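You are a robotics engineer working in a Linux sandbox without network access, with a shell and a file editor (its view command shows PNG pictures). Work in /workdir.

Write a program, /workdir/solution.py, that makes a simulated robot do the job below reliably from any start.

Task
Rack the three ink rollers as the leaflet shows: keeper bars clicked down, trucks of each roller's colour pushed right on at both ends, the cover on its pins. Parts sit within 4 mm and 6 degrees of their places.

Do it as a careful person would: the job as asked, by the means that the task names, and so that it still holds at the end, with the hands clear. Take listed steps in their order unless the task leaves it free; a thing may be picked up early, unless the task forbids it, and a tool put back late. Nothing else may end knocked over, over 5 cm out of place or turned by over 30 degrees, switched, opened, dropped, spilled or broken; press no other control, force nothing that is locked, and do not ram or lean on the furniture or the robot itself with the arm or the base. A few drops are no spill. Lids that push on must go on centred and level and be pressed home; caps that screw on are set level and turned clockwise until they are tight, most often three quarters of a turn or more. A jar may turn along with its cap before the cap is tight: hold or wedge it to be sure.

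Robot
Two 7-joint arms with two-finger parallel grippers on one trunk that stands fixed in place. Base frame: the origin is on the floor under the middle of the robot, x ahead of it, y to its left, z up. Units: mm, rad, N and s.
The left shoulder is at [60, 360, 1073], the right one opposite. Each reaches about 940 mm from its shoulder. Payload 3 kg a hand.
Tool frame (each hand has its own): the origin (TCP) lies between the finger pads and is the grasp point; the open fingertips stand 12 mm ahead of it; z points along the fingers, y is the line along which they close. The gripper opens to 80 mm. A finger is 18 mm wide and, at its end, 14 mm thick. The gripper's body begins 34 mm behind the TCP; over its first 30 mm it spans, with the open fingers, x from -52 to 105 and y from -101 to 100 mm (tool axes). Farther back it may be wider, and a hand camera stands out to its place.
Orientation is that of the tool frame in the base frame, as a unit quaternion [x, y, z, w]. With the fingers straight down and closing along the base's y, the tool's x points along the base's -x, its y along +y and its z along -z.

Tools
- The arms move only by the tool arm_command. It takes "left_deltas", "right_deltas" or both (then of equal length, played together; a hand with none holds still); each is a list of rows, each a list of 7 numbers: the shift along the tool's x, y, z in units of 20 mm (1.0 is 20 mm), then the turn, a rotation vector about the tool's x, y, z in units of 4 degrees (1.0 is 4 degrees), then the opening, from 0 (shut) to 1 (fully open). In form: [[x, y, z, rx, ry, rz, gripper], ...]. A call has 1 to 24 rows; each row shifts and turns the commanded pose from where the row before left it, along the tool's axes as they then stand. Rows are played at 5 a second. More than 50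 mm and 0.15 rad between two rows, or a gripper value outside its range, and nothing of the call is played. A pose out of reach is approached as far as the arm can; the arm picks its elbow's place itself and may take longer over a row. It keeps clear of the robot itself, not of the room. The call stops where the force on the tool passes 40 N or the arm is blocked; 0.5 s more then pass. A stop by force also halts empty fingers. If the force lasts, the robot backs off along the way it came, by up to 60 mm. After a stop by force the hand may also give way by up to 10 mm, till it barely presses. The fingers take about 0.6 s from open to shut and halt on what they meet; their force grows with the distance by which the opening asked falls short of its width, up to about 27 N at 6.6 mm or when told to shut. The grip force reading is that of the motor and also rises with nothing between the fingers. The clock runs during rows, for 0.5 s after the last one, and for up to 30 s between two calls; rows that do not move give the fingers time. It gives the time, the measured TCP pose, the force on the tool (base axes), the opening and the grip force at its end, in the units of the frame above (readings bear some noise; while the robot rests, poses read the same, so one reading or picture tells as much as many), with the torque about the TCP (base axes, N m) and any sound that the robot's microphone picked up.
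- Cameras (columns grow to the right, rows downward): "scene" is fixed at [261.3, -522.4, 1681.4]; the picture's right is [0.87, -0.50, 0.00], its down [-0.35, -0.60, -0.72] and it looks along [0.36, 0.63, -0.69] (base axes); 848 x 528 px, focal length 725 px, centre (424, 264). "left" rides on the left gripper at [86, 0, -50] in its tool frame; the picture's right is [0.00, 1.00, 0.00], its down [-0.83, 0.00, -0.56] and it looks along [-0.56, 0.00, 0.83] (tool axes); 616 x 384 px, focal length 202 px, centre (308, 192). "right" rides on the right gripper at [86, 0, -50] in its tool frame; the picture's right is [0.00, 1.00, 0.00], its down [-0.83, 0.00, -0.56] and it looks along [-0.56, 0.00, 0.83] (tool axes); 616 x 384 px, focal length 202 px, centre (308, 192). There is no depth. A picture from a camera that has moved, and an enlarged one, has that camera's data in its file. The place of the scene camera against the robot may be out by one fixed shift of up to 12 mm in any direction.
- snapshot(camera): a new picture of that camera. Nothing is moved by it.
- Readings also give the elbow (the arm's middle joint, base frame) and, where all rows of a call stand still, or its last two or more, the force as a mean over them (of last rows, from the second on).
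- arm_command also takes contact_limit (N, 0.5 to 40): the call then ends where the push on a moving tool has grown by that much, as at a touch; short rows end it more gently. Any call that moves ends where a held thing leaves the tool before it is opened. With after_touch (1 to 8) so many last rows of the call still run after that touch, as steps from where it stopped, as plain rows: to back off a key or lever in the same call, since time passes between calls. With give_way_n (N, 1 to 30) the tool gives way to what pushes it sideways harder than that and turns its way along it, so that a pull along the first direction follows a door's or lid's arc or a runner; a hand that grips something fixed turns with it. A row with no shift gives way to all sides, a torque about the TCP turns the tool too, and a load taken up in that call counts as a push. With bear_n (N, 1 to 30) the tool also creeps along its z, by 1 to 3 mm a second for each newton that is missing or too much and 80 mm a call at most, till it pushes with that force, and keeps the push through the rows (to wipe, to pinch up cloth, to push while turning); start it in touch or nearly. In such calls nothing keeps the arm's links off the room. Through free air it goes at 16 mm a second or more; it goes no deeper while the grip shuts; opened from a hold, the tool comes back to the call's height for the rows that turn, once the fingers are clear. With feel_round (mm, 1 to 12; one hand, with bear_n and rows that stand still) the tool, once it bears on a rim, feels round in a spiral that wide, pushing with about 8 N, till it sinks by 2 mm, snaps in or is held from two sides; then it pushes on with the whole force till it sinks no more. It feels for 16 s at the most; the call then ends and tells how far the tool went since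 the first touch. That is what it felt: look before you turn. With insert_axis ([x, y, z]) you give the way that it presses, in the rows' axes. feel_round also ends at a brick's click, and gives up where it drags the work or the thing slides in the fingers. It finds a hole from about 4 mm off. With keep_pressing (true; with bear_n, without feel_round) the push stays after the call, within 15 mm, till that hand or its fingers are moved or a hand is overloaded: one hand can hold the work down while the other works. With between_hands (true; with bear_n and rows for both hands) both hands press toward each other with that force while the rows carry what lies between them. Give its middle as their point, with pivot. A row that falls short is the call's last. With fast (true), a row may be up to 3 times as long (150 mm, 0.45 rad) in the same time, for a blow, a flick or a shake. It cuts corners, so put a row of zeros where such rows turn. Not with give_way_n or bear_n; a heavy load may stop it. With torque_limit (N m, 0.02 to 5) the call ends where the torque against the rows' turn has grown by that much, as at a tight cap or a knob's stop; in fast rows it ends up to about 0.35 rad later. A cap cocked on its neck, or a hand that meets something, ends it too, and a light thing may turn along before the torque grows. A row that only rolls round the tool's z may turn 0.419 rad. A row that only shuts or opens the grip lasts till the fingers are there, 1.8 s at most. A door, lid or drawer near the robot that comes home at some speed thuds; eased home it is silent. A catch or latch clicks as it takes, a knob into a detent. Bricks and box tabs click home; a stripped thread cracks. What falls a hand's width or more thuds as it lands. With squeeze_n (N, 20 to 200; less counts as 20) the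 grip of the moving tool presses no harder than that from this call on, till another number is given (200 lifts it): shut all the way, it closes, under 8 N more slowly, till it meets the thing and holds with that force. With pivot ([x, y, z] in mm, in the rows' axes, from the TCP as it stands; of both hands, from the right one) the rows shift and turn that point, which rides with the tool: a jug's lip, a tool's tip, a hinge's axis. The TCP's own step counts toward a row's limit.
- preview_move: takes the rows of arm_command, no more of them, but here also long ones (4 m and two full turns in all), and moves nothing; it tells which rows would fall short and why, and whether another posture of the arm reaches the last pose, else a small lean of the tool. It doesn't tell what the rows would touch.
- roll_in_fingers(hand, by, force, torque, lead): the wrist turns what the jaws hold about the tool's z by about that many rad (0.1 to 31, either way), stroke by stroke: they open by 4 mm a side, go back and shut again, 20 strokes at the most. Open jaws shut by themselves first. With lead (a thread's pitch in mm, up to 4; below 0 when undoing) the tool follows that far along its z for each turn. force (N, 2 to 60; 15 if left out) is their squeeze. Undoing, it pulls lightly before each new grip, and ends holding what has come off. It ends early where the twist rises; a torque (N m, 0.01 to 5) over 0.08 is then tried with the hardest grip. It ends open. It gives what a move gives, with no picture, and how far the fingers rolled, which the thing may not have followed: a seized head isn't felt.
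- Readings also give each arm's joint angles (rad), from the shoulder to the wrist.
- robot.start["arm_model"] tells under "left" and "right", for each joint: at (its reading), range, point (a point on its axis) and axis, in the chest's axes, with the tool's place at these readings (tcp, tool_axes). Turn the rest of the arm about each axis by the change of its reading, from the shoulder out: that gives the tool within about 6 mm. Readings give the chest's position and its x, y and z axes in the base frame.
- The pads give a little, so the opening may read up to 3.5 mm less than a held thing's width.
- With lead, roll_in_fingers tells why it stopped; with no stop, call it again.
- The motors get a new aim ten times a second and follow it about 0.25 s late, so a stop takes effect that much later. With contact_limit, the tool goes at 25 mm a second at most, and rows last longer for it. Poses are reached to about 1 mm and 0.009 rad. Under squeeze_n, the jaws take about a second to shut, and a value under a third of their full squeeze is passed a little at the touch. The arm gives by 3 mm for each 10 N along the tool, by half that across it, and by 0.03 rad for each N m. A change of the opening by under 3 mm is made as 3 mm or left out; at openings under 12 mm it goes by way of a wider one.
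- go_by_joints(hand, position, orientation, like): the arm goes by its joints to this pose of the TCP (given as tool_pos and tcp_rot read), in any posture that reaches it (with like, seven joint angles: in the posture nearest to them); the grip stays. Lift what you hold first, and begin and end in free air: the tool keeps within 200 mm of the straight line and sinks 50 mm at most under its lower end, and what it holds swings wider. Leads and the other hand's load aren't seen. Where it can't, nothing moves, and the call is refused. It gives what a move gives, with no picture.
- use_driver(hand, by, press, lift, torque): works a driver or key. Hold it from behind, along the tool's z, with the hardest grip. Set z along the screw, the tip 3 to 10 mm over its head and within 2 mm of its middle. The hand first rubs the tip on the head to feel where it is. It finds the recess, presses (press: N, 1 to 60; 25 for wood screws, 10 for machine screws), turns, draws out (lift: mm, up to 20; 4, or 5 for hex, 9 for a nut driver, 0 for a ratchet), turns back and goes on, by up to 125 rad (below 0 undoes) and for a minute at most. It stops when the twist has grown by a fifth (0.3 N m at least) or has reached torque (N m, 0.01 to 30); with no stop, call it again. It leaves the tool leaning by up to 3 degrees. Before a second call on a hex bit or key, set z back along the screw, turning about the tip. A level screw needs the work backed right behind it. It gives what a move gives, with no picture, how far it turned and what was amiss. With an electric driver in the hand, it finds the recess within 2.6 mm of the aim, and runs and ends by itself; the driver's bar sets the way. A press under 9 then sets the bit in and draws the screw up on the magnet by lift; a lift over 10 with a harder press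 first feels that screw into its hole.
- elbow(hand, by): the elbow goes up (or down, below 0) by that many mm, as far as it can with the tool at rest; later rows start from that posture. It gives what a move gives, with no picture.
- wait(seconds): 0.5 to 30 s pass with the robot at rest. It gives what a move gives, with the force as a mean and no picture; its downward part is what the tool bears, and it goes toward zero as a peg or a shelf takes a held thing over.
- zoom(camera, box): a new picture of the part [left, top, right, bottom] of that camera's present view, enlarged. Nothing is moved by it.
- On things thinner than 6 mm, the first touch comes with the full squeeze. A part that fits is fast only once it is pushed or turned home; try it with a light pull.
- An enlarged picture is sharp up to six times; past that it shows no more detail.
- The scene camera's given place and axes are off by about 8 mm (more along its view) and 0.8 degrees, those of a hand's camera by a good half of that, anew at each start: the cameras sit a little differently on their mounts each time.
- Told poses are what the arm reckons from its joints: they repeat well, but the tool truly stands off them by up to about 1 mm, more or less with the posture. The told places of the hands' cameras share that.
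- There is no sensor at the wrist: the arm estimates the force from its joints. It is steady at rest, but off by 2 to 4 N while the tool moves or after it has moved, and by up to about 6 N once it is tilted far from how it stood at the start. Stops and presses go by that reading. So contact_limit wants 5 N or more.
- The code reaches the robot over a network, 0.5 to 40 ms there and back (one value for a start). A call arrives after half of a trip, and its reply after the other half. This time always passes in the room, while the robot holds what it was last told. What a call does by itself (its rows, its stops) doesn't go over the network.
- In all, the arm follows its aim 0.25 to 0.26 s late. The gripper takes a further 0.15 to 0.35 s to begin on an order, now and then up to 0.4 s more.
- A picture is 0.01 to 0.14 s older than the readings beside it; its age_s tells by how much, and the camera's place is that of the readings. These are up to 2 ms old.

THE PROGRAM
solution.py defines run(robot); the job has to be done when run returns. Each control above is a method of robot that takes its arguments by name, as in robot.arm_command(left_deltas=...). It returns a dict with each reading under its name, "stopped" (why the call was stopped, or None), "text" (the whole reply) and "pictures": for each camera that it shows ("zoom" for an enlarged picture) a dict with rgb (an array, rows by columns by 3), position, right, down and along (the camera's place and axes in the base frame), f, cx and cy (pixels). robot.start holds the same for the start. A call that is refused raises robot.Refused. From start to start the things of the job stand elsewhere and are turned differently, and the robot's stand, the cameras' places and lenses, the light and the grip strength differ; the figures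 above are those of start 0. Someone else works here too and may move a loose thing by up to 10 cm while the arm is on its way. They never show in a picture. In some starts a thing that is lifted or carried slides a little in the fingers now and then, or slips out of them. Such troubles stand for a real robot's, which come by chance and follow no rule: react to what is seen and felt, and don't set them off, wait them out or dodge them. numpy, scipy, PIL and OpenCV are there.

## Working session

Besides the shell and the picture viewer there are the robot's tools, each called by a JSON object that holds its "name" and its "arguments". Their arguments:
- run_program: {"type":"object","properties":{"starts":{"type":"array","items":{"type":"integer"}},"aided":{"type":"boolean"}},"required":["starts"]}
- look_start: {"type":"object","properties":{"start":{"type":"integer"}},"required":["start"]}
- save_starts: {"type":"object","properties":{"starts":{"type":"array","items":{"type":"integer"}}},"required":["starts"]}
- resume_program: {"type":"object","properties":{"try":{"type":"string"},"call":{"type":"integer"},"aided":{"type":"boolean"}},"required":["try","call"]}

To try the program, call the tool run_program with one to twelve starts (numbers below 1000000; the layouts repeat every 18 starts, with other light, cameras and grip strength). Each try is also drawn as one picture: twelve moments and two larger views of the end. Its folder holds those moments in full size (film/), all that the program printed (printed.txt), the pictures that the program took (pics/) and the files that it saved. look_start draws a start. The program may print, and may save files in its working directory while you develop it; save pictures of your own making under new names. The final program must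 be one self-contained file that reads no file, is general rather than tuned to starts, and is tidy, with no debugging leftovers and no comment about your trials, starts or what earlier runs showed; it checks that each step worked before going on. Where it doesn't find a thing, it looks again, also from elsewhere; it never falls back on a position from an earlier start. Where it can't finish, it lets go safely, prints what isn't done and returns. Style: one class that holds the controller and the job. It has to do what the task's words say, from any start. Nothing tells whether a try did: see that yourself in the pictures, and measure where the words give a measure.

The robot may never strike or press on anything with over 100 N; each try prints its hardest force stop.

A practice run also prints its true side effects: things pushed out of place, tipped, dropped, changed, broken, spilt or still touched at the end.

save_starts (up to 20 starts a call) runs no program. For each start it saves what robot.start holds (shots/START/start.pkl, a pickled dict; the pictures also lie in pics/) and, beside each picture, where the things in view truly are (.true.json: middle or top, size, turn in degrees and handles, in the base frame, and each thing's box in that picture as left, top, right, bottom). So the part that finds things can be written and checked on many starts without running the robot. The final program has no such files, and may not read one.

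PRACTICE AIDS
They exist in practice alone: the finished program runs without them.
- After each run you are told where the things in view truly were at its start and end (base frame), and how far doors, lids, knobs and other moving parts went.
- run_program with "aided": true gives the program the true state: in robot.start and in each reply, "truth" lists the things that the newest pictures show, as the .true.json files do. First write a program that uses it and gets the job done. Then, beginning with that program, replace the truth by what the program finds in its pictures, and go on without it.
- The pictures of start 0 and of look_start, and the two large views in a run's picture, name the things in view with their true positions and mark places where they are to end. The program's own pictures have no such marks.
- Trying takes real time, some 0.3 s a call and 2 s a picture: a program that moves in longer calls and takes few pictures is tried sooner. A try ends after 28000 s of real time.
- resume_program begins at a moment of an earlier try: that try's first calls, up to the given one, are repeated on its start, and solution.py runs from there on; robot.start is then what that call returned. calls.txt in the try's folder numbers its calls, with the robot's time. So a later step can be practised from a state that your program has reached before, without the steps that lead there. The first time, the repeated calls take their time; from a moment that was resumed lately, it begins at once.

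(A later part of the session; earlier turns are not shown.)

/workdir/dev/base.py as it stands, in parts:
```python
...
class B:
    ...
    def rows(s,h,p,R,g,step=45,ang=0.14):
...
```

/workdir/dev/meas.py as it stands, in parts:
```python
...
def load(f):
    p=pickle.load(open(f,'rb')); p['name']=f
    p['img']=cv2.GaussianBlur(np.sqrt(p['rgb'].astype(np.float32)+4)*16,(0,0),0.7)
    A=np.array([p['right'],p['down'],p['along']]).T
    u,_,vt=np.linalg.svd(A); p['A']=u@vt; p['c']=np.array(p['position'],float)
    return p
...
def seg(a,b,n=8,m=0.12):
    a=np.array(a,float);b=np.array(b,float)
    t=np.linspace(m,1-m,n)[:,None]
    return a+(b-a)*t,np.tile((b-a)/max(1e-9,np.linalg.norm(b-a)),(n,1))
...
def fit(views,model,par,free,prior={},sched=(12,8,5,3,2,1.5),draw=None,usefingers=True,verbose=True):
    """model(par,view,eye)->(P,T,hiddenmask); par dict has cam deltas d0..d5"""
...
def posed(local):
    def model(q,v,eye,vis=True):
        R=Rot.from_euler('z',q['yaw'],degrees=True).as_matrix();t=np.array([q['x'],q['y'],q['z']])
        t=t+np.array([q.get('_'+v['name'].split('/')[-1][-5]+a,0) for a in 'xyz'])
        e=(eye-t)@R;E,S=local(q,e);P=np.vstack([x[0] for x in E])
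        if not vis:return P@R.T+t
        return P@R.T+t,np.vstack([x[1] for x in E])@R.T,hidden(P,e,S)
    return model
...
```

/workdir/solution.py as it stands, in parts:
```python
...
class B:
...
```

View /workdir/tmp/a.png

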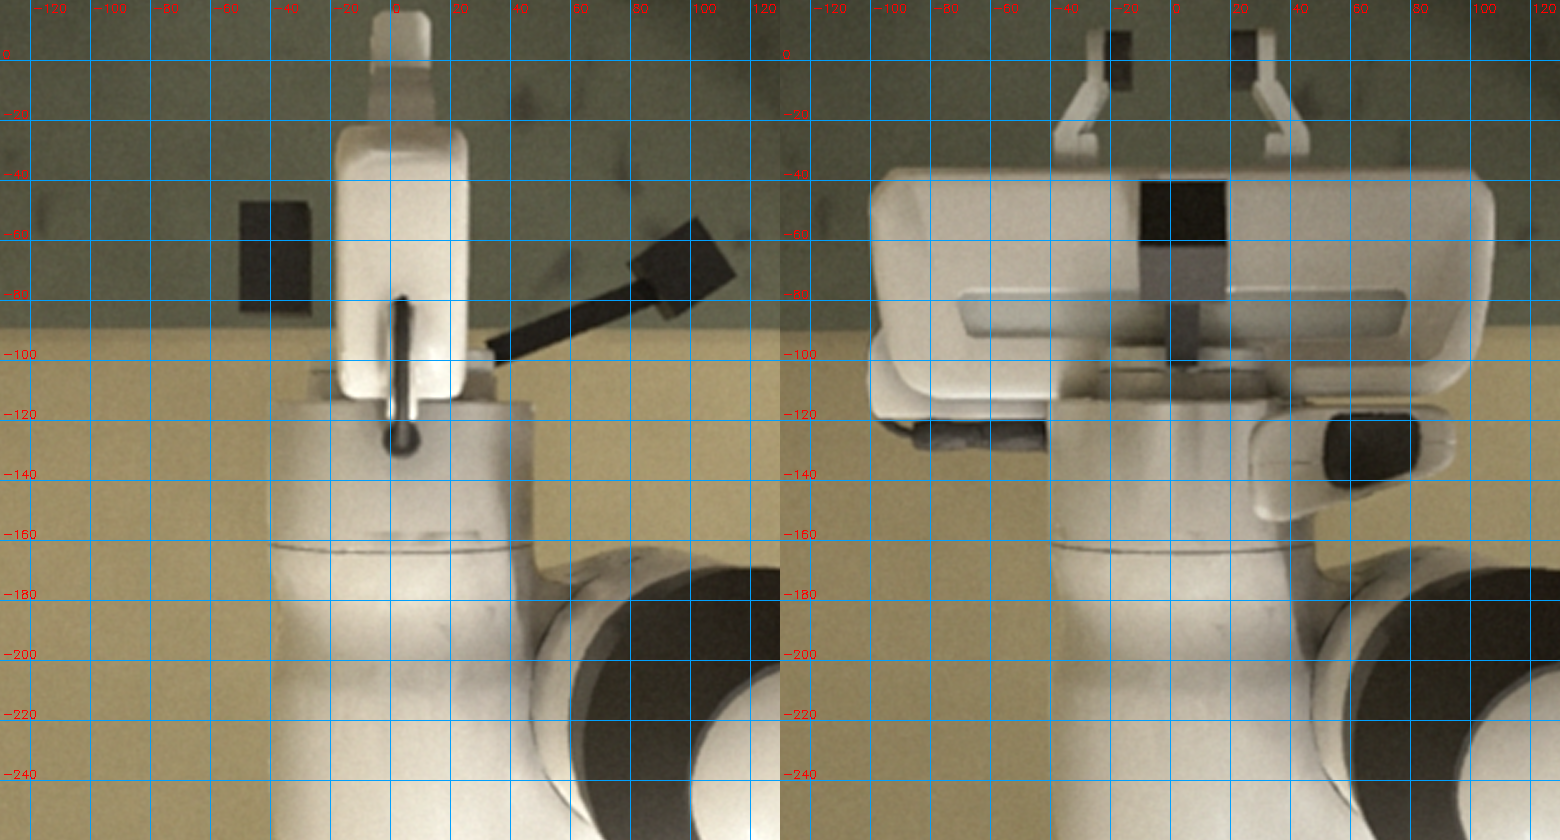

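```bash
cd /workdir; cat > dev/m8.py <<'E'
import sys; sys.path.insert(0,'dev')
from meas import *
import json
for n in range(0,18):
    s=pickle.load(open(f'shots/{n}/start.pkl','rb'))
    o=[]
    for h in('left','right'):
        p=s['pictures'][h]; R=Rot.from_quat(s[h+'_tcp_rot']).as_matrix(); t=np.array(s[h+'_tool_pos'])
        A=np.array([p['right'],p['down'],p['along']]).T
        o.append(f"{np.round(t)} {np.round((np.array(p['position'])-t)@R,1)} {np.round(Rot.from_matrix(R.T@A).as_euler('xyz',degrees=True),1)} {p['f']:.1f}")
    print(n,*o)
print(s.keys()); print(s['arm_model']['left'])
print(json.load(open('shots/0/pics/000_scene.true.json')) if 0 else '')
# leaflet corners
v0=load('runs/007_start8/leaf0.pkl'); v1=load('runs/007_start8/leaf1.pkl')
def ray(p,u,v): d=p['A']@[(u+.5-p['cx'])/p['f'],(v+.5-p['cy'])/p['f'],1]; return p['c'],d/np.linalg.norm(d)
print(v0['c'],v1['c'])
def lf(q,e):
    W,H,a=q['W'],q['H'],np.radians(q['a']); u=np.array([np.cos(a),0,np.sin(a)])
    c=[np.array([0,W/2,0]),np.array([0,-W/2,0]),np.array([0,-W/2,0])+u*H,np.array([0,W/2,0])+u*H]
    return [seg(c[i],c[(i+1)%4],20,.03) for i in range(4)],[]
for u,v in((124,45),(481,45)):
    c,d=ray(v0,u,v); print(c+d*(741-c[2])/d[2])
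par=fit([v0,v1],posed(lf),dict(x=825,y=175,z=741,yaw=0,W=420,H=297,a=63),['x','y','z','yaw','W','H','a'],draw=True)
E
python dev/m8.py; ls shots/0 shots/0/pics; head -c 1500 shots/0/pics/*scene*.true.json
```

```text
0 [ 426.  466. 1031.] [ 86.5  -0.5 -50.5] [-34.3   0.   90.1] 202.4 [ 460. -488. 1088.] [ 86.4   0.6 -50.6] [-34.3  -0.1  90.1] 202.4
1 [ 434.  546. 1031.] [ 85.1  -0.7 -50.6] [-34.2  -0.   90. ] 202.4 [ 484.   36. 1019.] [ 86.4  -0.5 -50.6] [-34.2  -0.   90. ] 202.4
2 [ 394.  386. 1007.] [ 85.3  -0.1 -50.2] [-34.2  -0.   90.1] 202.4 [ 584.    8. 1109.] [ 86.7  -0.4 -50.7] [-34.1  -0.   90. ] 202.4
3 [ 479.  493. 1100.] [ 85.2   0.1 -50.4] [-34.2   0.   89.9] 202.4 [ 408.   41. 1105.] [ 86.3  -0.2 -50.6] [-34.3   0.   90.1] 202.4
4 [ 352.  396. 1048.] [ 82.1  -0.8 -45.1] [-34.3   0.   89.9] 202.4 [ 575.   39. 1070.] [ 86.6  -0.2 -50.8] [-34.2  -0.   89.9] 202.4
5 [ 426.  395. 1076.] [ 85.4  -0.8 -50.3] [-34.2  -0.1  89.8] 202.4 [ 624.   42. 1044.] [ 86.7  -0.1 -50.6] [-34.2  -0.1  89.9] 202.4
6 [ 430.  529. 1072.] [ 85.9   0.4 -50.4] [-34.2  -0.1  90.1] 202.4 [ 519.   34. 1057.] [ 86.   -0.3 -50.5] [-34.2  -0.1  90.1] 202.4
7 [ 380.  403. 1025.] [ 86.2  -0.7 -50.4] [-34.3   0.1  90. ] 202.4 [ 643.  -38. 1111.] [ 86.5   0.2 -50.6] [-34.3   0.   90. ] 202.4
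8 [ 415.  353. 1037.] [ 86.3  -1.  -50.2] [-34.1  -0.   90. ] 202.4 [ 603.   31. 1047.] [ 86.8   0.4 -50.5] [-34.1   0.1  90. ] 202.4
9 [ 423.  374. 1022.] [ 86.7  -0.5 -50. ] [-34.3   0.   90. ] 202.4 [ 484.   27. 1057.] [ 86.5   0.4 -50.1] [-34.3   0.1  90. ] 202.4
10 [ 456.  433. 1079.] [ 86.1   0.8 -50.4] [-34.1   0.   90. ] 202.4 [ 455. -502. 1045.] [ 85.7  -0.2 -50.4] [-34.1   0.   90. ] 202.4
11 [ 498.  425. 1026.] [ 86.6   1.  -50.4] [-34.2   0.   90. ] 202.4 [ 455. -502. 1077.] [ 85.4   0.  -50.6] [-34.2  -0.   90. ] 202.4
12 [ 446.  531. 1006.] [ 85.4   0.7 -50.4] [-34.3  -0.   90. ] 202.4 [ 579.   42. 1049.] [ 85.9  -0.7 -50.7] [-34.3   0.   90. ] 202.4
13 [ 396.  395. 1083.] [ 86.1   1.  -50.2] [-34.1  -0.   90. ] 202.4 [ 554.  -16. 1038.] [ 85.9  -0.4 -50.6] [-34.1  -0.1  90. ] 202.4
14 [ 369.  431. 1046.] [ 86.    0.5 -50.5] [-34.1   0.1  90. ] 202.4 [ 483.  -45. 1008.] [ 86.   -0.1 -50.6] [-34.2   0.1  90. ] 202.4
15 [ 444.  425. 1072.] [ 87.2  -0.8 -50.2] [-34.3   0.   90. ] 202.4 [ 484.  -24. 1089.] [ 86.3   0.2 -50.6] [-34.2   0.1  90. ] 202.4
16 [ 384.  366. 1042.] [ 87.2   0.1 -50.2] [-34.3  -0.   90. ] 202.4 [ 460. -488. 1048.] [ 85.9   0.6 -50.4] [-34.3  -0.1  90. ] 202.4
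17 [ 377.  391. 1109.] [ 85.1  -0.5 -50.6] [-34.3  -0.   90. ] 202.4 [ 662.  -14. 1022.] [ 86.4  -0.6 -50.2] [-34.2  -0.   90.1] 202.4
dict_keys(['stopped', 'text', 'time_s', 'left_tool_pos', 'left_tcp_rot', 'left_force', 'left_moment', 'left_finger_gap', 'left_finger_force', 'left_joint angles', 'left_elbow', 'right_tool_pos', 'right_tcp_rot', 'right_force', 'right_moment', 'right_finger_gap', 'right_finger_force', 'right_joint angles', 'right_elbow', 'chest position', 'chest axes', 'pictures', 'arm_model'])
{'at': [-0.0644, -0.76515, -0.02583, 2.65465, -0.02007, 1.25367, -0.07627], 'range': [[-2.86234, 2.86234], [-1.72788, 1.72788], [-2.86234, 2.86234], [0.10472, 3.03687], [-2.86234, 2.86234], [-0.57596, 3.12414], [-3.64774, 2.07694]], 'point': [[60.0, 360.0, 0.0], [60.0, 360.0, 0.0], [-158.4, 345.9, 227.9], [-99.2, 351.9, 285.1], [290.0, 383.5, 243.0], [290.0, 383.5, 243.0], [377.6, 390.4, 135.8]], 'axis': [[0.0, 0.0, -1.0], [-0.0644, 0.9979, 0.0], [0.6912, 0.0446, -0.7213], [-0.083, 0.9964, -0.0179], [-0.9467, -0.0733, 0.3136], [-0.0768, 0.9971, 0.0012], [0.0019, -0.0011, 1.0]], 'slides': [False, False, False, False, False, False, False], 'tcp': [377.4, 390.5, 35.8], 'tool_axes': [[-1.0, -0.0006, 0.0019], [-0.0006, 1.0, 0.0011], [-0.0019, 0.0011, -1.0]]}

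[ 466.6  159.8 1084.3] [ 471.6  -33.1 1034.2]
[828.80304947 -47.98115479 741.        ]
[827.79024326 377.28059349 741.        ]
{'x': 821.89, 'y': 168.95, 'z': 747.39, 'yaw': 0.57, 'W': 407.92, 'H': 304.91, 'a': 56.28}
leaf0:54,0.43 leaf1:54,0.09
shots/0:
pics
start.pkl

shots/0/pics:
000_left.json
000_left.png
000_left.true.json
000_right.json
000_right.png
000_right.true.json
000_scene.json
000_scene.png
000_scene.true.json
{"time_s": 0.0, "things": [{"name": "black ink roller", "centre": [697.0, 484.0, 773.0], "size": [236.0, 28.0, 28.0], "yaw": 0.0, "tilt": 11, "foot_top_z": [756.0, 789.0], "box": [309, 194, 419, 237]}, {"name": "black roller truck", "centre": [771.0, -15.0, 766.0], "size": [14.0, 28.0, 28.0], "yaw": -90.0, "tilt": 3, "foot_top_z": [751.0, 781.0], "box": [540, 370, 559, 390]}, {"name": "black roller truck", "centre": [824.0, -65.0, 766.0], "size": [14.0, 28.0, 28.0], "yaw": -90.0, "tilt": 3, "foot_top_z": [751.0, 781.0], "box": [587, 379, 607, 398]}, {"name": "red ink roller", "centre": [697.0, 424.0, 773.0], "size": [236.0, 28.0, 28.0], "yaw": 0.0, "tilt": 11, "foot_top_z": [756.0, 789.0], "box": [322, 211, 434, 256]}, {"name": "red roller truck", "centre": [771.0, -65.0, 766.0], "size": [14.0, 28.0, 28.0], "yaw": -90.0, "tilt": 3, "foot_top_z": [751.0, 781.0], "box": [559, 393, 579, 413]}, {"name": "red roller truck", "centre": [824.0, -115.0, 766.0], "size": [14.0, 28.0, 28.0], "yaw": -90.0, "tilt": 3, "foot_top_z": [751.0, 781.0], "box": [608, 402, 629, 422]}, {"name": "blue ink roller", "centre": [697.0, 544.0, 773.0], "size": [236.0, 28.0, 28.0], "yaw": 0.0, "tilt": 11, "foot_top_z": [756.0, 789.0], "box": [297, 179, 405, 220]}, {"name": "blue roller truck", "centre": [771.0, -115.0, 766.0], "size": [14.0, 28.0, 28.0], "yaw": -90.0, "tilt": 3,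 "foot_top_z": [751.0, 781.0], "box": [580, 417, 601, 437]}, {"name": "blue roller truck", "centre": [833.0, 62.0, 766.0], "size":
```

```bash
mkdir -p /workdir/src; cd /workdir; cat > dev/collect.py <<'E'
import numpy as np, cv2, pickle
from scipy.spatial.transform import Rotation
from PIL import Image
def shift(x=0.0, y=0.0, z=0.0):
    pose = np.eye(4); pose[:3, 3] = x, y, z; return pose
def turn(x=0.0, y=0.0, z=0.0):
    pose = np.eye(4); pose[:3, :3] = Rotation.from_rotvec(np.radians([x, y, z])).as_matrix(); return pose
inv=np.linalg.inv
DOWN=turn(y=180)
MOUNT=shift(86.2,0,-50.4)@turn(z=90)@turn(x=-34.2)
def carry(T,P): return np.asarray(P,float)@T[:3,:3].T+T[:3,3]
def box(c,h): return [np.array(c)+np.array(h)*[a,b,d] for a in(-1,1) for b in(-1,1) for d in(-1,1)]
class C:
    def __init__(s,robot):
        s.robot=robot;s.r=robot.start;s.aim={h:s.tool(h) for h in('left','right')};s.g={h:1. for h in s.aim};s.views={}
    def tool(s,h):
        T=shift(*s.r[h+'_tool_pos']);T[:3,:3]=Rotation.from_quat(s.r[h+'_tcp_rot']).as_matrix();return T
    def go(s,h,p,yaw,pitch=0,g=None):
        if g is not None:s.g[h]=g/80
        A=s.aim[h];B=shift(*p)@turn(z=yaw)@DOWN@turn(y=pitch);rv=Rotation.from_matrix(A[:3,:3].T@B[:3,:3]).as_rotvec(degrees=True)
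        n=int(np.ceil(max(np.linalg.norm(B[:3,3]-A[:3,3])/45,np.linalg.norm(rv)/8,1)));rows=[];P=A
        for i in range(1,n+1):
            N=A@turn(*rv*i/n);N[:3,3]=A[:3,3]+(B[:3,3]-A[:3,3])*i/n;D=inv(P)@N;P=N
            rows.append([*D[:3,3]/20,*Rotation.from_matrix(D[:3,:3]).as_rotvec(degrees=True)/4,s.g[h]])
        rows+=[[0]*6+[s.g[h]]]*2
        for i in range(0,len(rows),24):s.r=s.robot.arm_command(**{h+'_deltas':rows[i:i+24]})
        s.aim[h]=B;e=s.tool(h)[:3,3]-p
        if s.r['stopped'] or abs(e).max()>2.5:print(h,p,yaw,e,s.r['stopped'])
    def shot(s,h,pts,name):
        if pts is None: bx=[0,0,616,384]
        else:
            Q=carry(inv(s.tool(h)@MOUNT),pts);z=np.maximum(Q[:,2],5);u=308+202.4*Q[:,0]/z;v=192+202.4*Q[:,1]/z
            bx=[max(0,u.min()),max(0,v.min()),min(616,u.max()),min(384,v.max())]
        p=dict(s.robot.zoom(camera=h,box=[int(round(x)) for x in bx])['pictures']['zoom'])
        s.views[name]=dict(rgb=p['rgb'],f=p['f'],cx=p['cx'],cy=p['cy'],tool=s.tool(h),gap=s.r[h+'_finger_gap'],hand=h)
    def fingers(s,h,name):
        g=s.r[h+'_finger_gap']/2;s.shot(h,carry(s.tool(h),box([0,0,2],[12,g+18,12])),name)
def run(robot):
    c=C(robot);L,R='left','right';truth=robot.start['truth']
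    print(type(truth))
    things=truth['things'] if isinstance(truth,dict) and 'things' in truth else truth
    r=[t for t in things if 'rack' in t['name']][0]['centre'];r=np.array([r[0],r[1],752.])
    rk=box(r+[0,0,38],[100,100,40])
    c.go(R,[400,-450,1020],0)
    c.go(L,[560,200,1050],0);c.shot(L,None,'wide')
    c.go(L,r+[0,0,170],0);c.shot(L,rk,'L0');c.fingers(L,'Lf0')
    c.go(L,r+[0,40,140],-90,g=30);c.shot(L,rk,'L1');c.fingers(L,'Lf1')
    c.go(L,r+[0,0,170],-170,g=80);c.shot(L,rk,'L2')
    c.go(L,r+[60,0,260],-90)
    c.go(L,r+[70,0,290],0,15);c.shot(L,box(r+[290,15,120],[90,230,140]),'leaf')
    c.go(L,r+[110,0,240],0);c.shot(L,box(r+[100,0,10],[120,190,20]),'s0')
    c.go(L,r+[70,270,240],0);c.shot(L,box(r+[45,270,10],[150,170,20]),'s1')
    c.go(L,[400,450,1020],0)
    c.go(R,r+[-70,-80,170],0);c.shot(R,rk,'R0');c.fingers(R,'Rf0')
    c.go(R,r+[-20,-100,140],90,g=30);c.shot(R,rk,'R1');c.fingers(R,'Rf1')
    c.go(R,r+[60,-250,240],0,g=80);c.shot(R,box(r+[60,-240,10],[160,170,20]),'s2')
    pickle.dump(dict(views=c.views,truth=things,rack=r,last=c.r.get('truth'),model=robot.start['arm_model']),open('data.pkl','wb'))
E
cp dev/collect.py solution.py
```

```text
(no output)
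```

{"name": "run_program", "arguments": {"starts": [18,21], "aided": true}}

```text
start 18: the program ran to its end; ended at 35 s after 27 calls; force stops 0; side effects: none; picture: runs/012_start18/film.png
truly, at the start (base frame, mm): black ink roller middle [697.0, 484.0, 773.0], turned 0.0 degrees; black roller truck middle [771.0, -15.0, 766.0], turned -90.0 degrees; black roller truck middle [824.0, -65.0, 766.0], turned -90.0 degrees; red ink roller middle [697.0, 424.0, 773.0], turned 0.0 degrees; red roller truck middle [771.0, -65.0, 766.0], turned -90.0 degrees; red roller truck middle [824.0, -115.0, 766.0], turned -90.0 degrees; blue ink roller middle [697.0, 544.0, 773.0], turned 0.0 degrees; blue roller truck middle [771.0, -115.0, 766.0], turned -90.0 degrees; blue roller truck middle [833.0, 62.0, 766.0], turned 25.0 degrees; dust cover middle [642.0, -70.0, 774.0], turned -90.0 degrees; keeper bar middle [782.0, 210.0, 762.0], turned 0.0 degrees; keeper bar middle [821.0, 246.0, 759.0], turned 71.0 degrees; roller rack middle [652.0, 210.0, 789.0], turned -90.0 degrees; roller board middle [697.0, 210.0, 757.0], turned -90.0 degrees
truly, at the end (base frame, mm): black ink roller middle [697.0, 484.0, 773.0], turned 0.0 degrees; black roller truck middle [771.0, -15.0, 766.0], turned -90.0 degrees; black roller truck middle [824.0, -65.0, 766.0], turned -90.0 degrees; red ink roller middle [697.0, 424.0, 773.0], turned 0.0 degrees; red roller truck middle [771.0, -65.0, 766.0], turned -90.0 degrees; red roller truck middle [824.0, -115.0, 766.0], turned -90.0 degrees; blue ink roller middle [697.0, 544.0, 773.0], turned 0.0 degrees; blue roller truck middle [771.0, -115.0, 766.0], turned -90.0 degrees; blue roller truck middle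 [833.0, 62.0, 766.0], turned 25.0 degrees; dust cover middle [642.0, -70.0, 774.0], turned -90.0 degrees; keeper bar middle [782.0, 210.0, 762.0], turned 0.0 degrees; keeper bar middle [821.0, 246.0, 759.0], turned 71.0 degrees; roller rack middle [652.0, 210.0, 789.0], turned -90.0 degrees; roller board middle [697.0, 210.0, 757.0], turned -90.0 degrees; roller leaflet middle [966.0, 230.0, 873.0], turned -89.0 degrees
<class 'list'>

start 21: the program ran to its end; ended at 37 s after 27 calls; force stops 0; side effects: none; picture: runs/012_start21/film.png
truly, at the start (base frame, mm): black ink roller middle [647.0, 434.0, 773.0], turned 0.0 degrees; black roller truck middle [685.0, 54.0, 766.0], turned -167.0 degrees; black roller truck middle [776.0, -115.0, 766.0], turned -90.0 degrees; red ink roller middle [647.0, 374.0, 773.0], turned 0.0 degrees; red roller truck middle [721.0, -115.0, 766.0], turned -90.0 degrees; red roller truck middle [776.0, -165.0, 766.0], turned -90.0 degrees; blue ink roller middle [647.0, 494.0, 773.0], turned 0.0 degrees; blue roller truck middle [723.0, -165.0, 766.0], turned -90.0 degrees; blue roller truck middle [773.0, 17.0, 766.0], turned 88.0 degrees; dust cover middle [592.0, -120.0, 774.0], turned -90.0 degrees; keeper bar middle [738.0, 194.0, 759.0], turned 177.0 degrees; keeper bar middle [777.0, 160.0, 762.0], turned 0.0 degrees; roller rack middle [602.0, 160.0, 789.0], turned -90.0 degrees; roller board middle [647.0, 160.0, 757.0], turned -90.0 degrees; roller leaflet middle [927.0, 160.0, 873.0], turned -90.0 degrees
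truly, at the end (base frame, mm): black ink roller middle [647.0, 434.0, 773.0], turned 0.0 degrees; black roller truck middle [685.0, 54.0, 766.0], turned -167.0 degrees; black roller truck middle [776.0, -115.0, 766.0], turned -90.0 degrees; red ink roller middle [647.0, 374.0, 773.0], turned 0.0 degrees; red roller truck middle [721.0, -115.0, 766.0], turned -90.0 degrees; red roller truck middle [776.0, -165.0, 766.0], turned -90.0 degrees; blue ink roller middle [647.0, 494.0, 773.0], turned 0.0 degrees; blue roller truck middle [723.0, -165.0, 766.0], turned -90.0 degrees; blue roller truck middle [773.0, 17.0, 766.0], turned 88.0 degrees; dust cover middle [592.0, -120.0, 774.0], turned -90.0 degrees; keeper bar middle [738.0, 194.0, 759.0], turned 177.0 degrees; keeper bar middle [777.0, 160.0, 762.0], turned 0.0 degrees; roller rack middle [602.0, 160.0, 789.0], turned -90.0 degrees; roller board middle [647.0, 160.0, 757.0], turned -90.0 degrees; roller leaflet middle [927.0, 160.0, 873.0], turned -90.0 degrees
<class 'list'>
```

```bash
cd /workdir; cat > dev/showdata.py <<'E'
import sys,pickle,cv2,numpy as np
d=pickle.load(open(sys.argv[1],'rb')); names=sys.argv[2:] or list(d['views'])
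ims=[cv2.resize(d['views'][n]['rgb'],(462,288)) for n in names]
while len(ims)%4: ims.append(ims[0]*0)
cv2.imwrite('tmp/a.png',np.vstack([np.hstack(ims[i:i+4]) for i in range(0,len(ims),4)])[...,::-1]); print(names)
E
python dev/showdata.py runs/012_start21/data.pkl
```

```text
['wide', 'L0', 'Lf0', 'L1', 'Lf1', 'L2', 'leaf', 's0', 's1', 'R0', 'Rf0', 'R1', 'Rf1', 's2']
```

View /workdir/tmp/a.png

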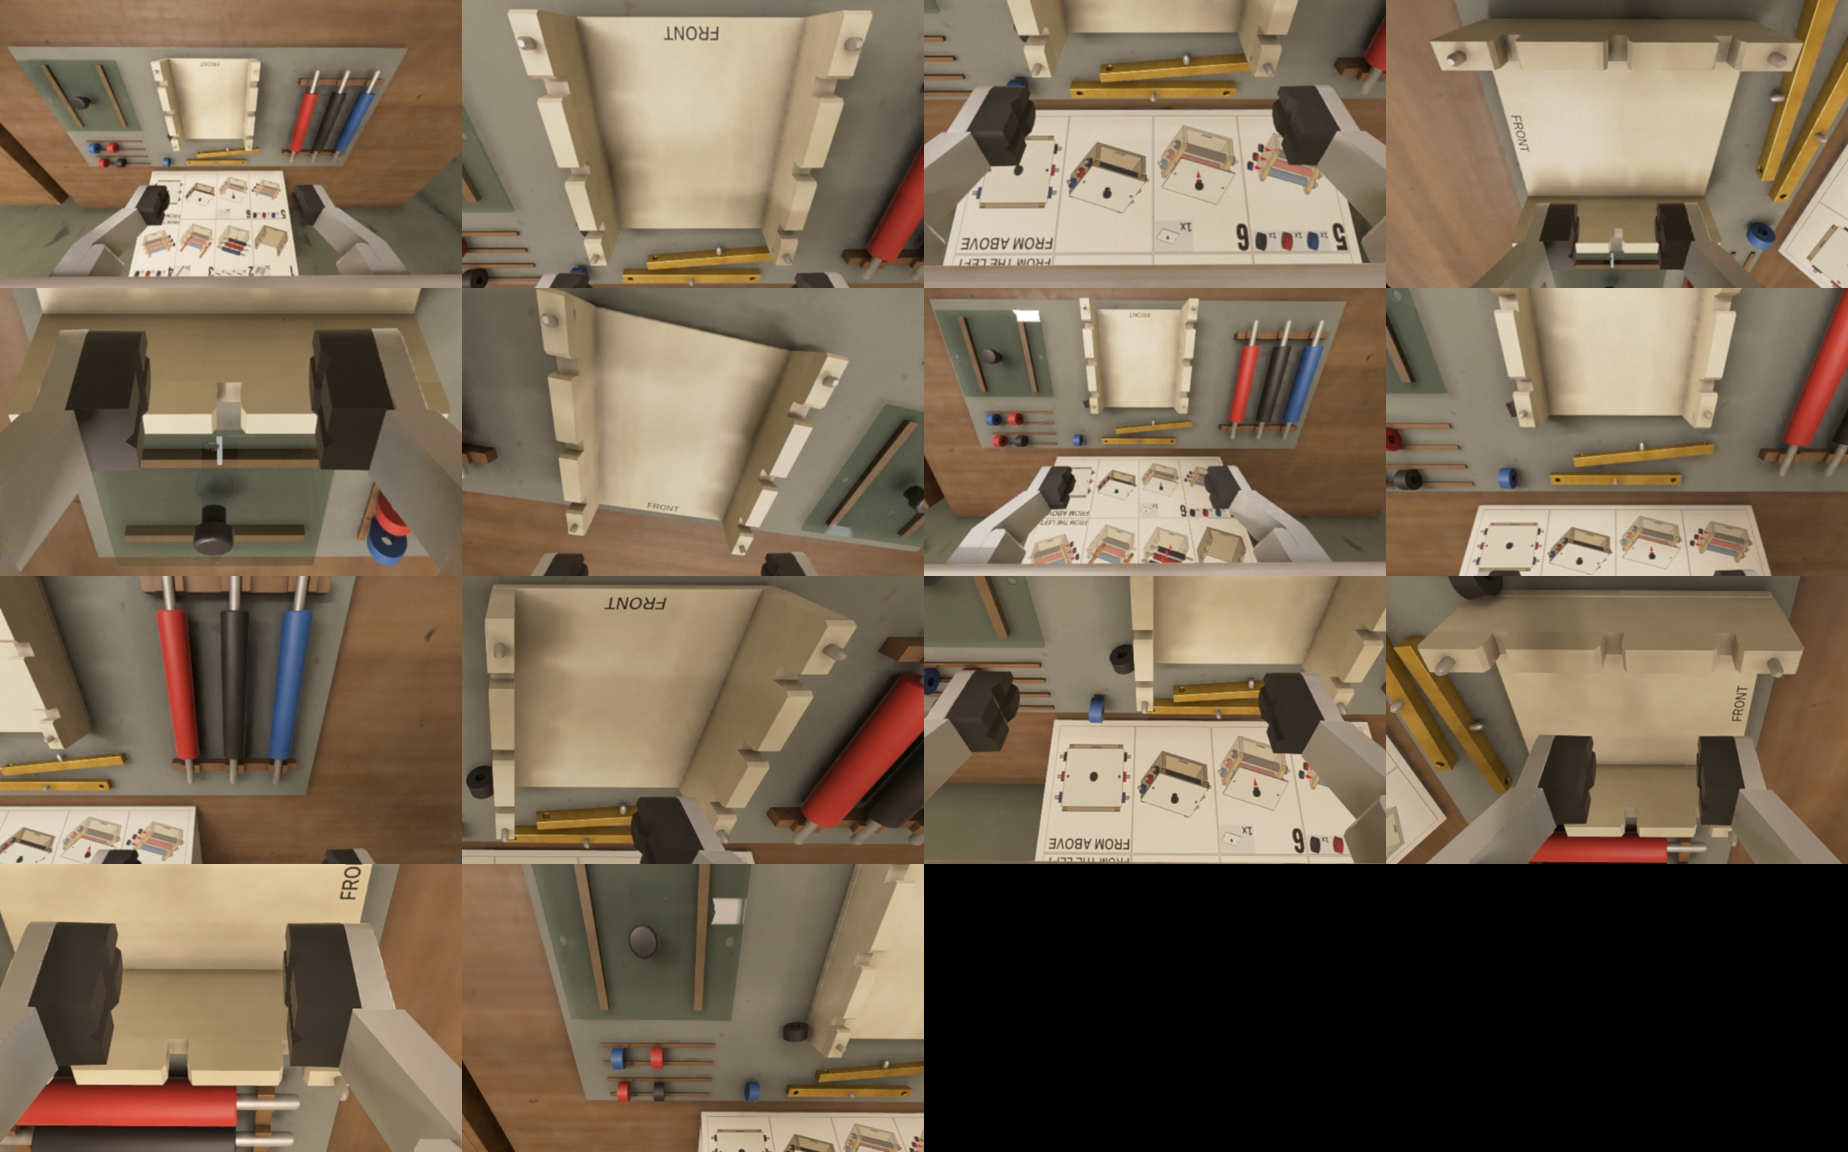

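```bash
cd /workdir; python - <<'E'
s=open('dev/collect.py').read()
s=s.replace("c.go(L,[560,200,1050],0);c.shot(L,None,'wide')","c.go(L,[600,200,1080],0,-25);c.shot(L,None,'wide')")
s=s.replace("c.go(L,r+[70,0,290],0,15);c.shot(L,box(r+[290,15,120],[90,230,140]),'leaf')","c.go(L,r+[0,0,340],0,-35);c.shot(L,[r+[x,y,z] for x,z in((210,-20),(380,270)) for y in(-230,250)],'leaf')")
open('dev/collect.py','w').write(s)
E
cp dev/collect.py solution.py
```

```text
(no output)
```

{"name": "run_program", "arguments": {"starts": [18,19,20,21,22,23,24,25,26], "aided": true}}

```text
start 18: the program ran to its end; ended at 36 s after 27 calls; force stops 0; side effects: none; picture: runs/013_start18/film.png
truly, at the start (base frame, mm): black ink roller middle [697.0, 484.0, 773.0], turned 0.0 degrees; black roller truck middle [771.0, -15.0, 766.0], turned -90.0 degrees; black roller truck middle [824.0, -65.0, 766.0], turned -90.0 degrees; red ink roller middle [697.0, 424.0, 773.0], turned 0.0 degrees; red roller truck middle [771.0, -65.0, 766.0], turned -90.0 degrees; red roller truck middle [824.0, -115.0, 766.0], turned -90.0 degrees; blue ink roller middle [697.0, 544.0, 773.0], turned 0.0 degrees; blue roller truck middle [771.0, -115.0, 766.0], turned -90.0 degrees; blue roller truck middle [833.0, 62.0, 766.0], turned 25.0 degrees; dust cover middle [642.0, -70.0, 774.0], turned -90.0 degrees; keeper bar middle [782.0, 210.0, 762.0], turned 0.0 degrees; keeper bar middle [821.0, 246.0, 759.0], turned 71.0 degrees; roller rack middle [652.0, 210.0, 789.0], turned -90.0 degrees; roller board middle [697.0, 210.0, 757.0], turned -90.0 degrees
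truly, at the end (base frame, mm): black ink roller middle [697.0, 484.0, 773.0], turned 0.0 degrees; black roller truck middle [771.0, -15.0, 766.0], turned -90.0 degrees; black roller truck middle [824.0, -65.0, 766.0], turned -90.0 degrees; red ink roller middle [697.0, 424.0, 773.0], turned 0.0 degrees; red roller truck middle [771.0, -65.0, 766.0], turned -90.0 degrees; red roller truck middle [824.0, -115.0, 766.0], turned -90.0 degrees; blue ink roller middle [697.0, 544.0, 773.0], turned 0.0 degrees; blue roller truck middle [771.0, -115.0, 766.0], turned -90.0 degrees; blue roller truck middle [833.0, 62.0, 766.0], turned 25.0 degrees; dust cover middle [642.0, -70.0, 774.0], turned -90.0 degrees; keeper bar middle [782.0, 210.0, 762.0], turned 0.0 degrees; keeper bar middle [821.0, 246.0, 759.0], turned 71.0 degrees; roller rack middle [652.0, 210.0, 789.0], turned -90.0 degrees; roller board middle [697.0, 210.0, 757.0], turned -90.0 degrees; roller leaflet middle [966.0, 230.0, 873.0], turned -89.0 degrees
<class 'list'>

start 19: the program ran to its end; ended at 38 s after 27 calls; force stops 0; side effects: none; picture: runs/013_start19/film.png
truly, at the start (base frame, mm): black ink roller middle [647.0, 484.0, 773.0], turned 0.0 degrees; black roller truck middle [726.0, 33.0, 766.0], turned 26.0 degrees; black roller truck middle [774.0, -65.0, 766.0], turned -90.0 degrees; red ink roller middle [647.0, 424.0, 773.0], turned 0.0 degrees; red roller truck middle [721.0, -65.0, 766.0], turned -90.0 degrees; red roller truck middle [774.0, -115.0, 766.0], turned -90.0 degrees; blue ink roller middle [647.0, 544.0, 773.0], turned 0.0 degrees; blue roller truck middle [721.0, -115.0, 766.0], turned -90.0 degrees; blue roller truck middle [775.0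, 30.0, 766.0], turned 31.0 degrees; dust cover middle [592.0, -70.0, 774.0], turned -90.0 degrees; keeper bar middle [732.0, 210.0, 762.0], turned 0.0 degrees; keeper bar middle [777.0, 210.0, 762.0], turned 0.0 degrees; roller rack middle [602.0, 210.0, 789.0], turned -90.0 degrees
truly, at the end (base frame, mm): black ink roller middle [647.0, 484.0, 773.0], turned 0.0 degrees; black roller truck middle [726.0, 33.0, 766.0], turned 26.0 degrees; black roller truck middle [774.0, -65.0, 766.0], turned -90.0 degrees; red ink roller middle [647.0, 424.0, 773.0], turned 0.0 degrees; red roller truck middle [721.0, -65.0, 766.0], turned -90.0 degrees; red roller truck middle [774.0, -115.0, 766.0], turned -90.0 degrees; blue ink roller middle [647.0, 544.0, 773.0], turned 0.0 degrees; blue roller truck middle [721.0, -115.0, 766.0], turned -90.0 degrees; blue roller truck middle [775.0, 30.0, 766.0], turned 31.0 degrees; dust cover middle [592.0, -70.0, 774.0], turned -90.0 degrees; keeper bar middle [732.0, 210.0, 762.0], turned 0.0 degrees; keeper bar middle [777.0, 210.0, 762.0], turned 0.0 degrees; roller rack middle [602.0, 210.0, 789.0], turned -90.0 degrees; roller board middle [647.0, 210.0, 757.0], turned -90.0 degrees; roller leaflet middle [927.0, 210.0, 873.0], turned -90.0 degrees
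<class 'list'>

start 20: the program ran to its end; ended at 38 s after 27 calls; force stops 0; side effects: none; picture: runs/013_start20/film.png
truly, at the start (base frame, mm): black ink roller middle [697.0, 484.0, 773.0], turned 0.0 degrees; black roller truck middle [771.0, -15.0, 766.0], turned -90.0 degrees; black roller truck middle [824.0, -65.0, 766.0], turned -90.0 degrees; red ink roller middle [697.0, 424.0, 773.0], turned 0.0 degrees; red roller truck middle [771.0, -65.0, 766.0], turned -90.0 degrees; red roller truck middle [824.0, -115.0, 766.0], turned -90.0 degrees; blue ink roller middle [697.0, 544.0, 773.0], turned 0.0 degrees; blue roller truck middle [771.0, -115.0, 766.0], turned -90.0 degrees; blue roller truck middle [799.0, 87.0, 766.0], turned 175.0 degrees; dust cover middle [642.0, -70.0, 774.0], turned -90.0 degrees; keeper bar middle [782.0, 210.0, 762.0], turned 0.0 degrees; keeper bar middle [827.0, 210.0, 762.0], turned 0.0 degrees; roller rack middle [652.0, 210.0, 789.0], turned -90.0 degrees
truly, at the end (base frame, mm): black ink roller middle [697.0, 484.0, 773.0], turned 0.0 degrees; black roller truck middle [771.0, -15.0, 766.0], turned -90.0 degrees; black roller truck middle [824.0, -65.0, 766.0], turned -90.0 degrees; red ink roller middle [697.0, 424.0, 773.0], turned 0.0 degrees; red roller truck middle [771.0, -65.0, 766.0], turned -90.0 degrees; red roller truck middle [824.0, -115.0, 766.0], turned -90.0 degrees; blue ink roller middle [697.0, 544.0, 773.0], turned 0.0 degrees; blue roller truck middle [771.0, -115.0, 766.0], turned -90.0 degrees; blue roller truck middle [799.0, 87.0, 766.0], turned 175.0 degrees; dust cover middle [642.0, -70.0, 774.0], turned -90.0 degrees; keeper bar middle [782.0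, 210.0, 762.0], turned 0.0 degrees; keeper bar middle [827.0, 210.0, 762.0], turned 0.0 degrees; roller rack middle [652.0, 210.0, 789.0], turned -90.0 degrees; roller board middle [697.0, 210.0, 757.0], turned -90.0 degrees; roller leaflet middle [972.0, 198.0, 873.0], turned -92.0 degrees
<class 'list'>

start 21: the program ran to its end; ended at 38 s after 27 calls; force stops 0; side effects: none; picture: runs/013_start21/film.png
truly, at the start (base frame, mm): black ink roller middle [647.0, 434.0, 773.0], turned 0.0 degrees; black roller truck middle [685.0, 54.0, 766.0], turned -167.0 degrees; black roller truck middle [776.0, -115.0, 766.0], turned -90.0 degrees; red ink roller middle [647.0, 374.0, 773.0], turned 0.0 degrees; red roller truck middle [721.0, -115.0, 766.0], turned -90.0 degrees; red roller truck middle [776.0, -165.0, 766.0], turned -90.0 degrees; blue ink roller middle [647.0, 494.0, 773.0], turned 0.0 degrees; blue roller truck middle [723.0, -165.0, 766.0], turned -90.0 degrees; blue roller truck middle [773.0, 17.0, 766.0], turned 88.0 degrees; dust cover middle [592.0, -120.0, 774.0], turned -90.0 degrees; keeper bar middle [738.0, 194.0, 759.0], turned 177.0 degrees; keeper bar middle [777.0, 160.0, 762.0], turned 0.0 degrees; roller rack middle [602.0, 160.0, 789.0], turned -90.0 degrees; roller board middle [647.0, 160.0, 757.0], turned -90.0 degrees; roller leaflet middle [927.0, 160.0, 873.0], turned -90.0 degrees
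truly, at the end (base frame, mm): black ink roller middle [647.0, 434.0, 773.0], turned 0.0 degrees; black roller truck middle [685.0, 54.0, 766.0], turned -167.0 degrees; black roller truck middle [776.0, -115.0, 766.0], turned -90.0 degrees; red ink roller middle [647.0, 374.0, 773.0], turned 0.0 degrees; red roller truck middle [721.0, -115.0, 766.0], turned -90.0 degrees; red roller truck middle [776.0, -165.0, 766.0], turned -90.0 degrees; blue ink roller middle [647.0, 494.0, 773.0], turned 0.0 degrees; blue roller truck middle [723.0, -165.0, 766.0], turned -90.0 degrees; blue roller truck middle [773.0, 17.0, 766.0], turned 88.0 degrees; dust cover middle [592.0, -120.0, 774.0], turned -90.0 degrees; keeper bar middle [738.0, 194.0, 759.0], turned 177.0 degrees; keeper bar middle [777.0, 160.0, 762.0], turned 0.0 degrees; roller rack middle [602.0, 160.0, 789.0], turned -90.0 degrees; roller board middle [647.0, 160.0, 757.0], turned -90.0 degrees; roller leaflet middle [927.0, 160.0, 873.0], turned -90.0 degrees
<class 'list'>

start 22: the program ran to its end; ended at 38 s after 27 calls; force stops 0; side effects: none; picture: runs/013_start22/film.png
truly, at the start (base frame, mm): black ink roller middle [647.0, 484.0, 773.0], turned 0.0 degrees; black roller truck middle [692.0, 61.0, 766.0], turned 58.0 degrees; black roller truck middle [774.0, -65.0, 766.0], turned -90.0 degrees; red ink roller middle [647.0, 424.0, 773.0], turned 0.0 degrees; red roller truck middle [721.0, -65.0, 766.0], turned -90.0 degrees; red roller truck middle [774.0, -115.0, 766.0], turned -90.0 degrees; blue ink roller middle [647.0, 544.0, 773.0], turned 0.0 degrees; blue roller truck middle [721.0, -115.0, 766.0], turned -90.0 degrees; blue roller truck middle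 [761.0, 86.0, 766.0], turned 162.0 degrees; dust cover middle [592.0, -70.0, 774.0], turned -90.0 degrees; keeper bar middle [732.0, 210.0, 762.0], turned 0.0 degrees; keeper bar middle [790.0, 266.0, 759.0], turned 71.0 degrees; roller rack middle [602.0, 210.0, 789.0], turned -90.0 degrees; roller board middle [647.0, 210.0, 757.0], turned -90.0 degrees
truly, at the end (base frame, mm): black ink roller middle [647.0, 484.0, 773.0], turned 0.0 degrees; black roller truck middle [692.0, 61.0, 766.0], turned 58.0 degrees; black roller truck middle [774.0, -65.0, 766.0], turned -90.0 degrees; red ink roller middle [647.0, 424.0, 773.0], turned 0.0 degrees; red roller truck middle [721.0, -65.0, 766.0], turned -90.0 degrees; red roller truck middle [774.0, -115.0, 766.0], turned -90.0 degrees; blue ink roller middle [647.0, 544.0, 773.0], turned 0.0 degrees; blue roller truck middle [721.0, -115.0, 766.0], turned -90.0 degrees; blue roller truck middle [761.0, 86.0, 766.0], turned 162.0 degrees; dust cover middle [592.0, -70.0, 774.0], turned -90.0 degrees; keeper bar middle [732.0, 210.0, 762.0], turned 0.0 degrees; keeper bar middle [790.0, 266.0, 759.0], turned 71.0 degrees; roller rack middle [602.0, 210.0, 789.0], turned -90.0 degrees; roller board middle [647.0, 210.0, 757.0], turned -90.0 degrees; roller leaflet middle [927.0, 210.0, 873.0], turned -90.0 degrees
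<class 'list'>

start 23: the program ran to its end; ended at 37 s after 27 calls; force stops 0; side effects: none; picture: runs/013_start23/film.png
truly, at the start (base frame, mm): black ink roller middle [647.0, 434.0, 773.0], turned 0.0 degrees; black roller truck middle [701.0, 37.0, 766.0], turned 163.0 degrees; black roller truck middle [774.0, -115.0, 766.0], turned -90.0 degrees; red ink roller middle [647.0, 374.0, 773.0], turned 0.0 degrees; red roller truck middle [721.0, -115.0, 766.0], turned -90.0 degrees; red roller truck middle [774.0, -165.0, 766.0], turned -90.0 degrees; blue ink roller middle [647.0, 494.0, 773.0], turned 0.0 degrees; blue roller truck middle [721.0, -165.0, 766.0], turned -90.0 degrees; blue roller truck middle [766.0, -9.0, 766.0], turned -64.0 degrees; dust cover middle [592.0, -120.0, 774.0], turned -90.0 degrees; keeper bar middle [732.0, 160.0, 762.0], turned 0.0 degrees; keeper bar middle [777.0, 160.0, 762.0], turned 0.0 degrees; roller rack middle [602.0, 160.0, 789.0], turned -90.0 degrees; roller board middle [647.0, 160.0, 757.0], turned -90.0 degrees; roller leaflet middle [922.0, 183.0, 873.0], turned -89.0 degrees
truly, at the end (base frame, mm): black ink roller middle [647.0, 434.0, 773.0], turned 0.0 degrees; black roller truck middle [701.0, 37.0, 766.0], turned 163.0 degrees; black roller truck middle [774.0, -115.0, 766.0], turned -90.0 degrees; red ink roller middle [647.0, 374.0, 773.0], turned 0.0 degrees; red roller truck middle [721.0, -115.0, 766.0], turned -90.0 degrees; red roller truck middle [774.0, -165.0, 766.0], turned -90.0 degrees; blue ink roller middle [647.0, 494.0, 773.0], turned 0.0 degrees; blue roller truck middle [721.0, -165.0, 766.0], turned -90.0 degrees; blue roller truck middle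 [766.0, -9.0, 766.0], turned -64.0 degrees; dust cover middle [592.0, -120.0, 774.0], turned -90.0 degrees; keeper bar middle [732.0, 160.0, 762.0], turned 0.0 degrees; keeper bar middle [777.0, 160.0, 762.0], turned 0.0 degrees; roller rack middle [602.0, 160.0, 789.0], turned -90.0 degrees; roller board middle [647.0, 160.0, 757.0], turned -90.0 degrees; roller leaflet middle [922.0, 183.0, 873.0], turned -89.0 degrees
<class 'list'>

start 24: the program ran to its end; ended at 38 s after 27 calls; force stops 0; side effects: none; picture: runs/013_start24/film.png
truly, at the start (base frame, mm): black ink roller middle [647.0, 434.0, 773.0], turned 0.0 degrees; black roller truck middle [753.0, -3.0, 766.0], turned 174.0 degrees; black roller truck middle [775.0, -128.0, 767.0], turned -149.0 degrees; red ink roller middle [647.0, 374.0, 773.0], turned 0.0 degrees; red roller truck middle [722.0, -101.0, 766.0], turned 20.0 degrees; red roller truck middle [776.0, -165.0, 766.0], turned -90.0 degrees; blue ink roller middle [647.0, 494.0, 773.0], turned 0.0 degrees; blue roller truck middle [723.0, -165.0, 766.0], turned -90.0 degrees; blue roller truck middle [787.0, -12.0, 766.0], turned 30.0 degrees; dust cover middle [592.0, -120.0, 774.0], turned -90.0 degrees; keeper bar middle [732.0, 160.0, 762.0], turned 0.0 degrees; keeper bar middle [777.0, 160.0, 762.0], turned 0.0 degrees; roller rack middle [602.0, 160.0, 789.0], turned -90.0 degrees; roller board middle [647.0, 160.0, 757.0], turned -90.0 degrees; roller leaflet middle [926.0, 83.0, 873.0], turned -91.0 degrees
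truly, at the end (base frame, mm): black ink roller middle [647.0, 434.0, 773.0], turned 0.0 degrees; black roller truck middle [753.0, -3.0, 766.0], turned 174.0 degrees; black roller truck middle [775.0, -128.0, 767.0], turned -149.0 degrees; red ink roller middle [647.0, 374.0, 773.0], turned 0.0 degrees; red roller truck middle [722.0, -101.0, 766.0], turned 20.0 degrees; red roller truck middle [776.0, -165.0, 766.0], turned -90.0 degrees; blue ink roller middle [647.0, 494.0, 773.0], turned 0.0 degrees; blue roller truck middle [723.0, -165.0, 766.0], turned -90.0 degrees; blue roller truck middle [787.0, -12.0, 766.0], turned 30.0 degrees; dust cover middle [592.0, -120.0, 774.0], turned -90.0 degrees; keeper bar middle [732.0, 160.0, 762.0], turned 0.0 degrees; keeper bar middle [777.0, 160.0, 762.0], turned 0.0 degrees; roller rack middle [602.0, 160.0, 789.0], turned -90.0 degrees; roller leaflet middle [926.0, 83.0, 873.0], turned -91.0 degrees; roller board middle [647.0, 160.0, 757.0], turned -90.0 degrees
<class 'list'>

start 25: the program ran to its end; ended at 39 s after 27 calls; force stops 0; side effects: none; picture: runs/013_start25/film.png
truly, at the start (base frame, mm): black ink roller middle [697.0, 484.0, 773.0], turned 0.0 degrees; black roller truck middle [799.0, 4.0, 767.0], turned 124.0 degrees; black roller truck middle [825.0, -65.0, 766.0], turned -90.0 degrees; red ink roller middle [697.0, 424.0, 773.0], turned 0.0 degrees; red roller truck middle [747.0, -62.0, 766.0], turned -171.0 degrees; red roller truck middle [825.0, -115.0, 766.0], turned -90.0 degrees; blue ink roller middle [697.0, 544.0, 773.0], turned 0.0 degrees; blue roller truck middle [772.0, -115.0, 766.0], turned -90.0 degrees; blue roller truck middle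 [834.0, 66.0, 766.0], turned 97.0 degrees; dust cover middle [642.0, -70.0, 774.0], turned -90.0 degrees; keeper bar middle [782.0, 210.0, 762.0], turned 0.0 degrees; keeper bar middle [830.0, 292.0, 759.0], turned 89.0 degrees; roller rack middle [652.0, 210.0, 789.0], turned -90.0 degrees; roller board middle [697.0, 210.0, 757.0], turned -90.0 degrees
truly, at the end (base frame, mm): black ink roller middle [697.0, 484.0, 773.0], turned 0.0 degrees; black roller truck middle [799.0, 4.0, 767.0], turned 124.0 degrees; black roller truck middle [825.0, -65.0, 766.0], turned -90.0 degrees; red ink roller middle [697.0, 424.0, 773.0], turned 0.0 degrees; red roller truck middle [747.0, -62.0, 766.0], turned -171.0 degrees; red roller truck middle [825.0, -115.0, 766.0], turned -90.0 degrees; blue ink roller middle [697.0, 544.0, 773.0], turned 0.0 degrees; blue roller truck middle [772.0, -115.0, 766.0], turned -90.0 degrees; blue roller truck middle [834.0, 66.0, 766.0], turned 97.0 degrees; dust cover middle [642.0, -70.0, 774.0], turned -90.0 degrees; keeper bar middle [782.0, 210.0, 762.0], turned 0.0 degrees; keeper bar middle [830.0, 292.0, 759.0], turned 89.0 degrees; roller rack middle [652.0, 210.0, 789.0], turned -90.0 degrees; roller board middle [697.0, 210.0, 757.0], turned -90.0 degrees; roller leaflet middle [978.0, 191.0, 873.0], turned -90.0 degrees
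<class 'list'>

start 26: the program ran to its end; ended at 36 s after 27 calls; force stops 0; side effects: none; picture: runs/013_start26/film.png
truly, at the start (base frame, mm): black ink roller middle [647.0, 434.0, 773.0], turned 0.0 degrees; black roller truck middle [705.0, 6.0, 766.0], turned 114.0 degrees; black roller truck middle [774.0, -115.0, 766.0], turned -90.0 degrees; red ink roller middle [647.0, 374.0, 773.0], turned 0.0 degrees; red roller truck middle [721.0, -115.0, 766.0], turned -90.0 degrees; red roller truck middle [774.0, -165.0, 766.0], turned -90.0 degrees; blue ink roller middle [647.0, 494.0, 773.0], turned 0.0 degrees; blue roller truck middle [721.0, -165.0, 766.0], turned -90.0 degrees; blue roller truck middle [758.0, 20.0, 766.0], turned 73.0 degrees; dust cover middle [592.0, -120.0, 774.0], turned -90.0 degrees; keeper bar middle [732.0, 160.0, 762.0], turned 0.0 degrees; keeper bar middle [777.0, 160.0, 762.0], turned 0.0 degrees; roller rack middle [602.0, 160.0, 789.0], turned -90.0 degrees
truly, at the end (base frame, mm): black ink roller middle [647.0, 434.0, 773.0], turned 0.0 degrees; black roller truck middle [705.0, 6.0, 766.0], turned 114.0 degrees; black roller truck middle [774.0, -115.0, 766.0], turned -90.0 degrees; red ink roller middle [647.0, 374.0, 773.0], turned 0.0 degrees; red roller truck middle [721.0, -115.0, 766.0], turned -90.0 degrees; red roller truck middle [774.0, -165.0, 766.0], turned -90.0 degrees; blue ink roller middle [647.0, 494.0, 773.0], turned 0.0 degrees; blue roller truck middle [721.0, -165.0, 766.0], turned -90.0 degrees; blue roller truck middle [758.0, 20.0, 766.0], turned 73.0 degrees; dust cover middle [592.0, -120.0, 774.0], turned -90.0 degrees; keeper bar middle [732.0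, 160.0, 762.0], turned 0.0 degrees; keeper bar middle [777.0, 160.0, 762.0], turned 0.0 degrees; roller rack middle [602.0, 160.0, 789.0], turned -90.0 degrees; roller board middle [647.0, 160.0, 757.0], turned -90.0 degrees; roller leaflet middle [918.0, 168.0, 873.0], turned -90.0 degrees
<class 'list'>
```

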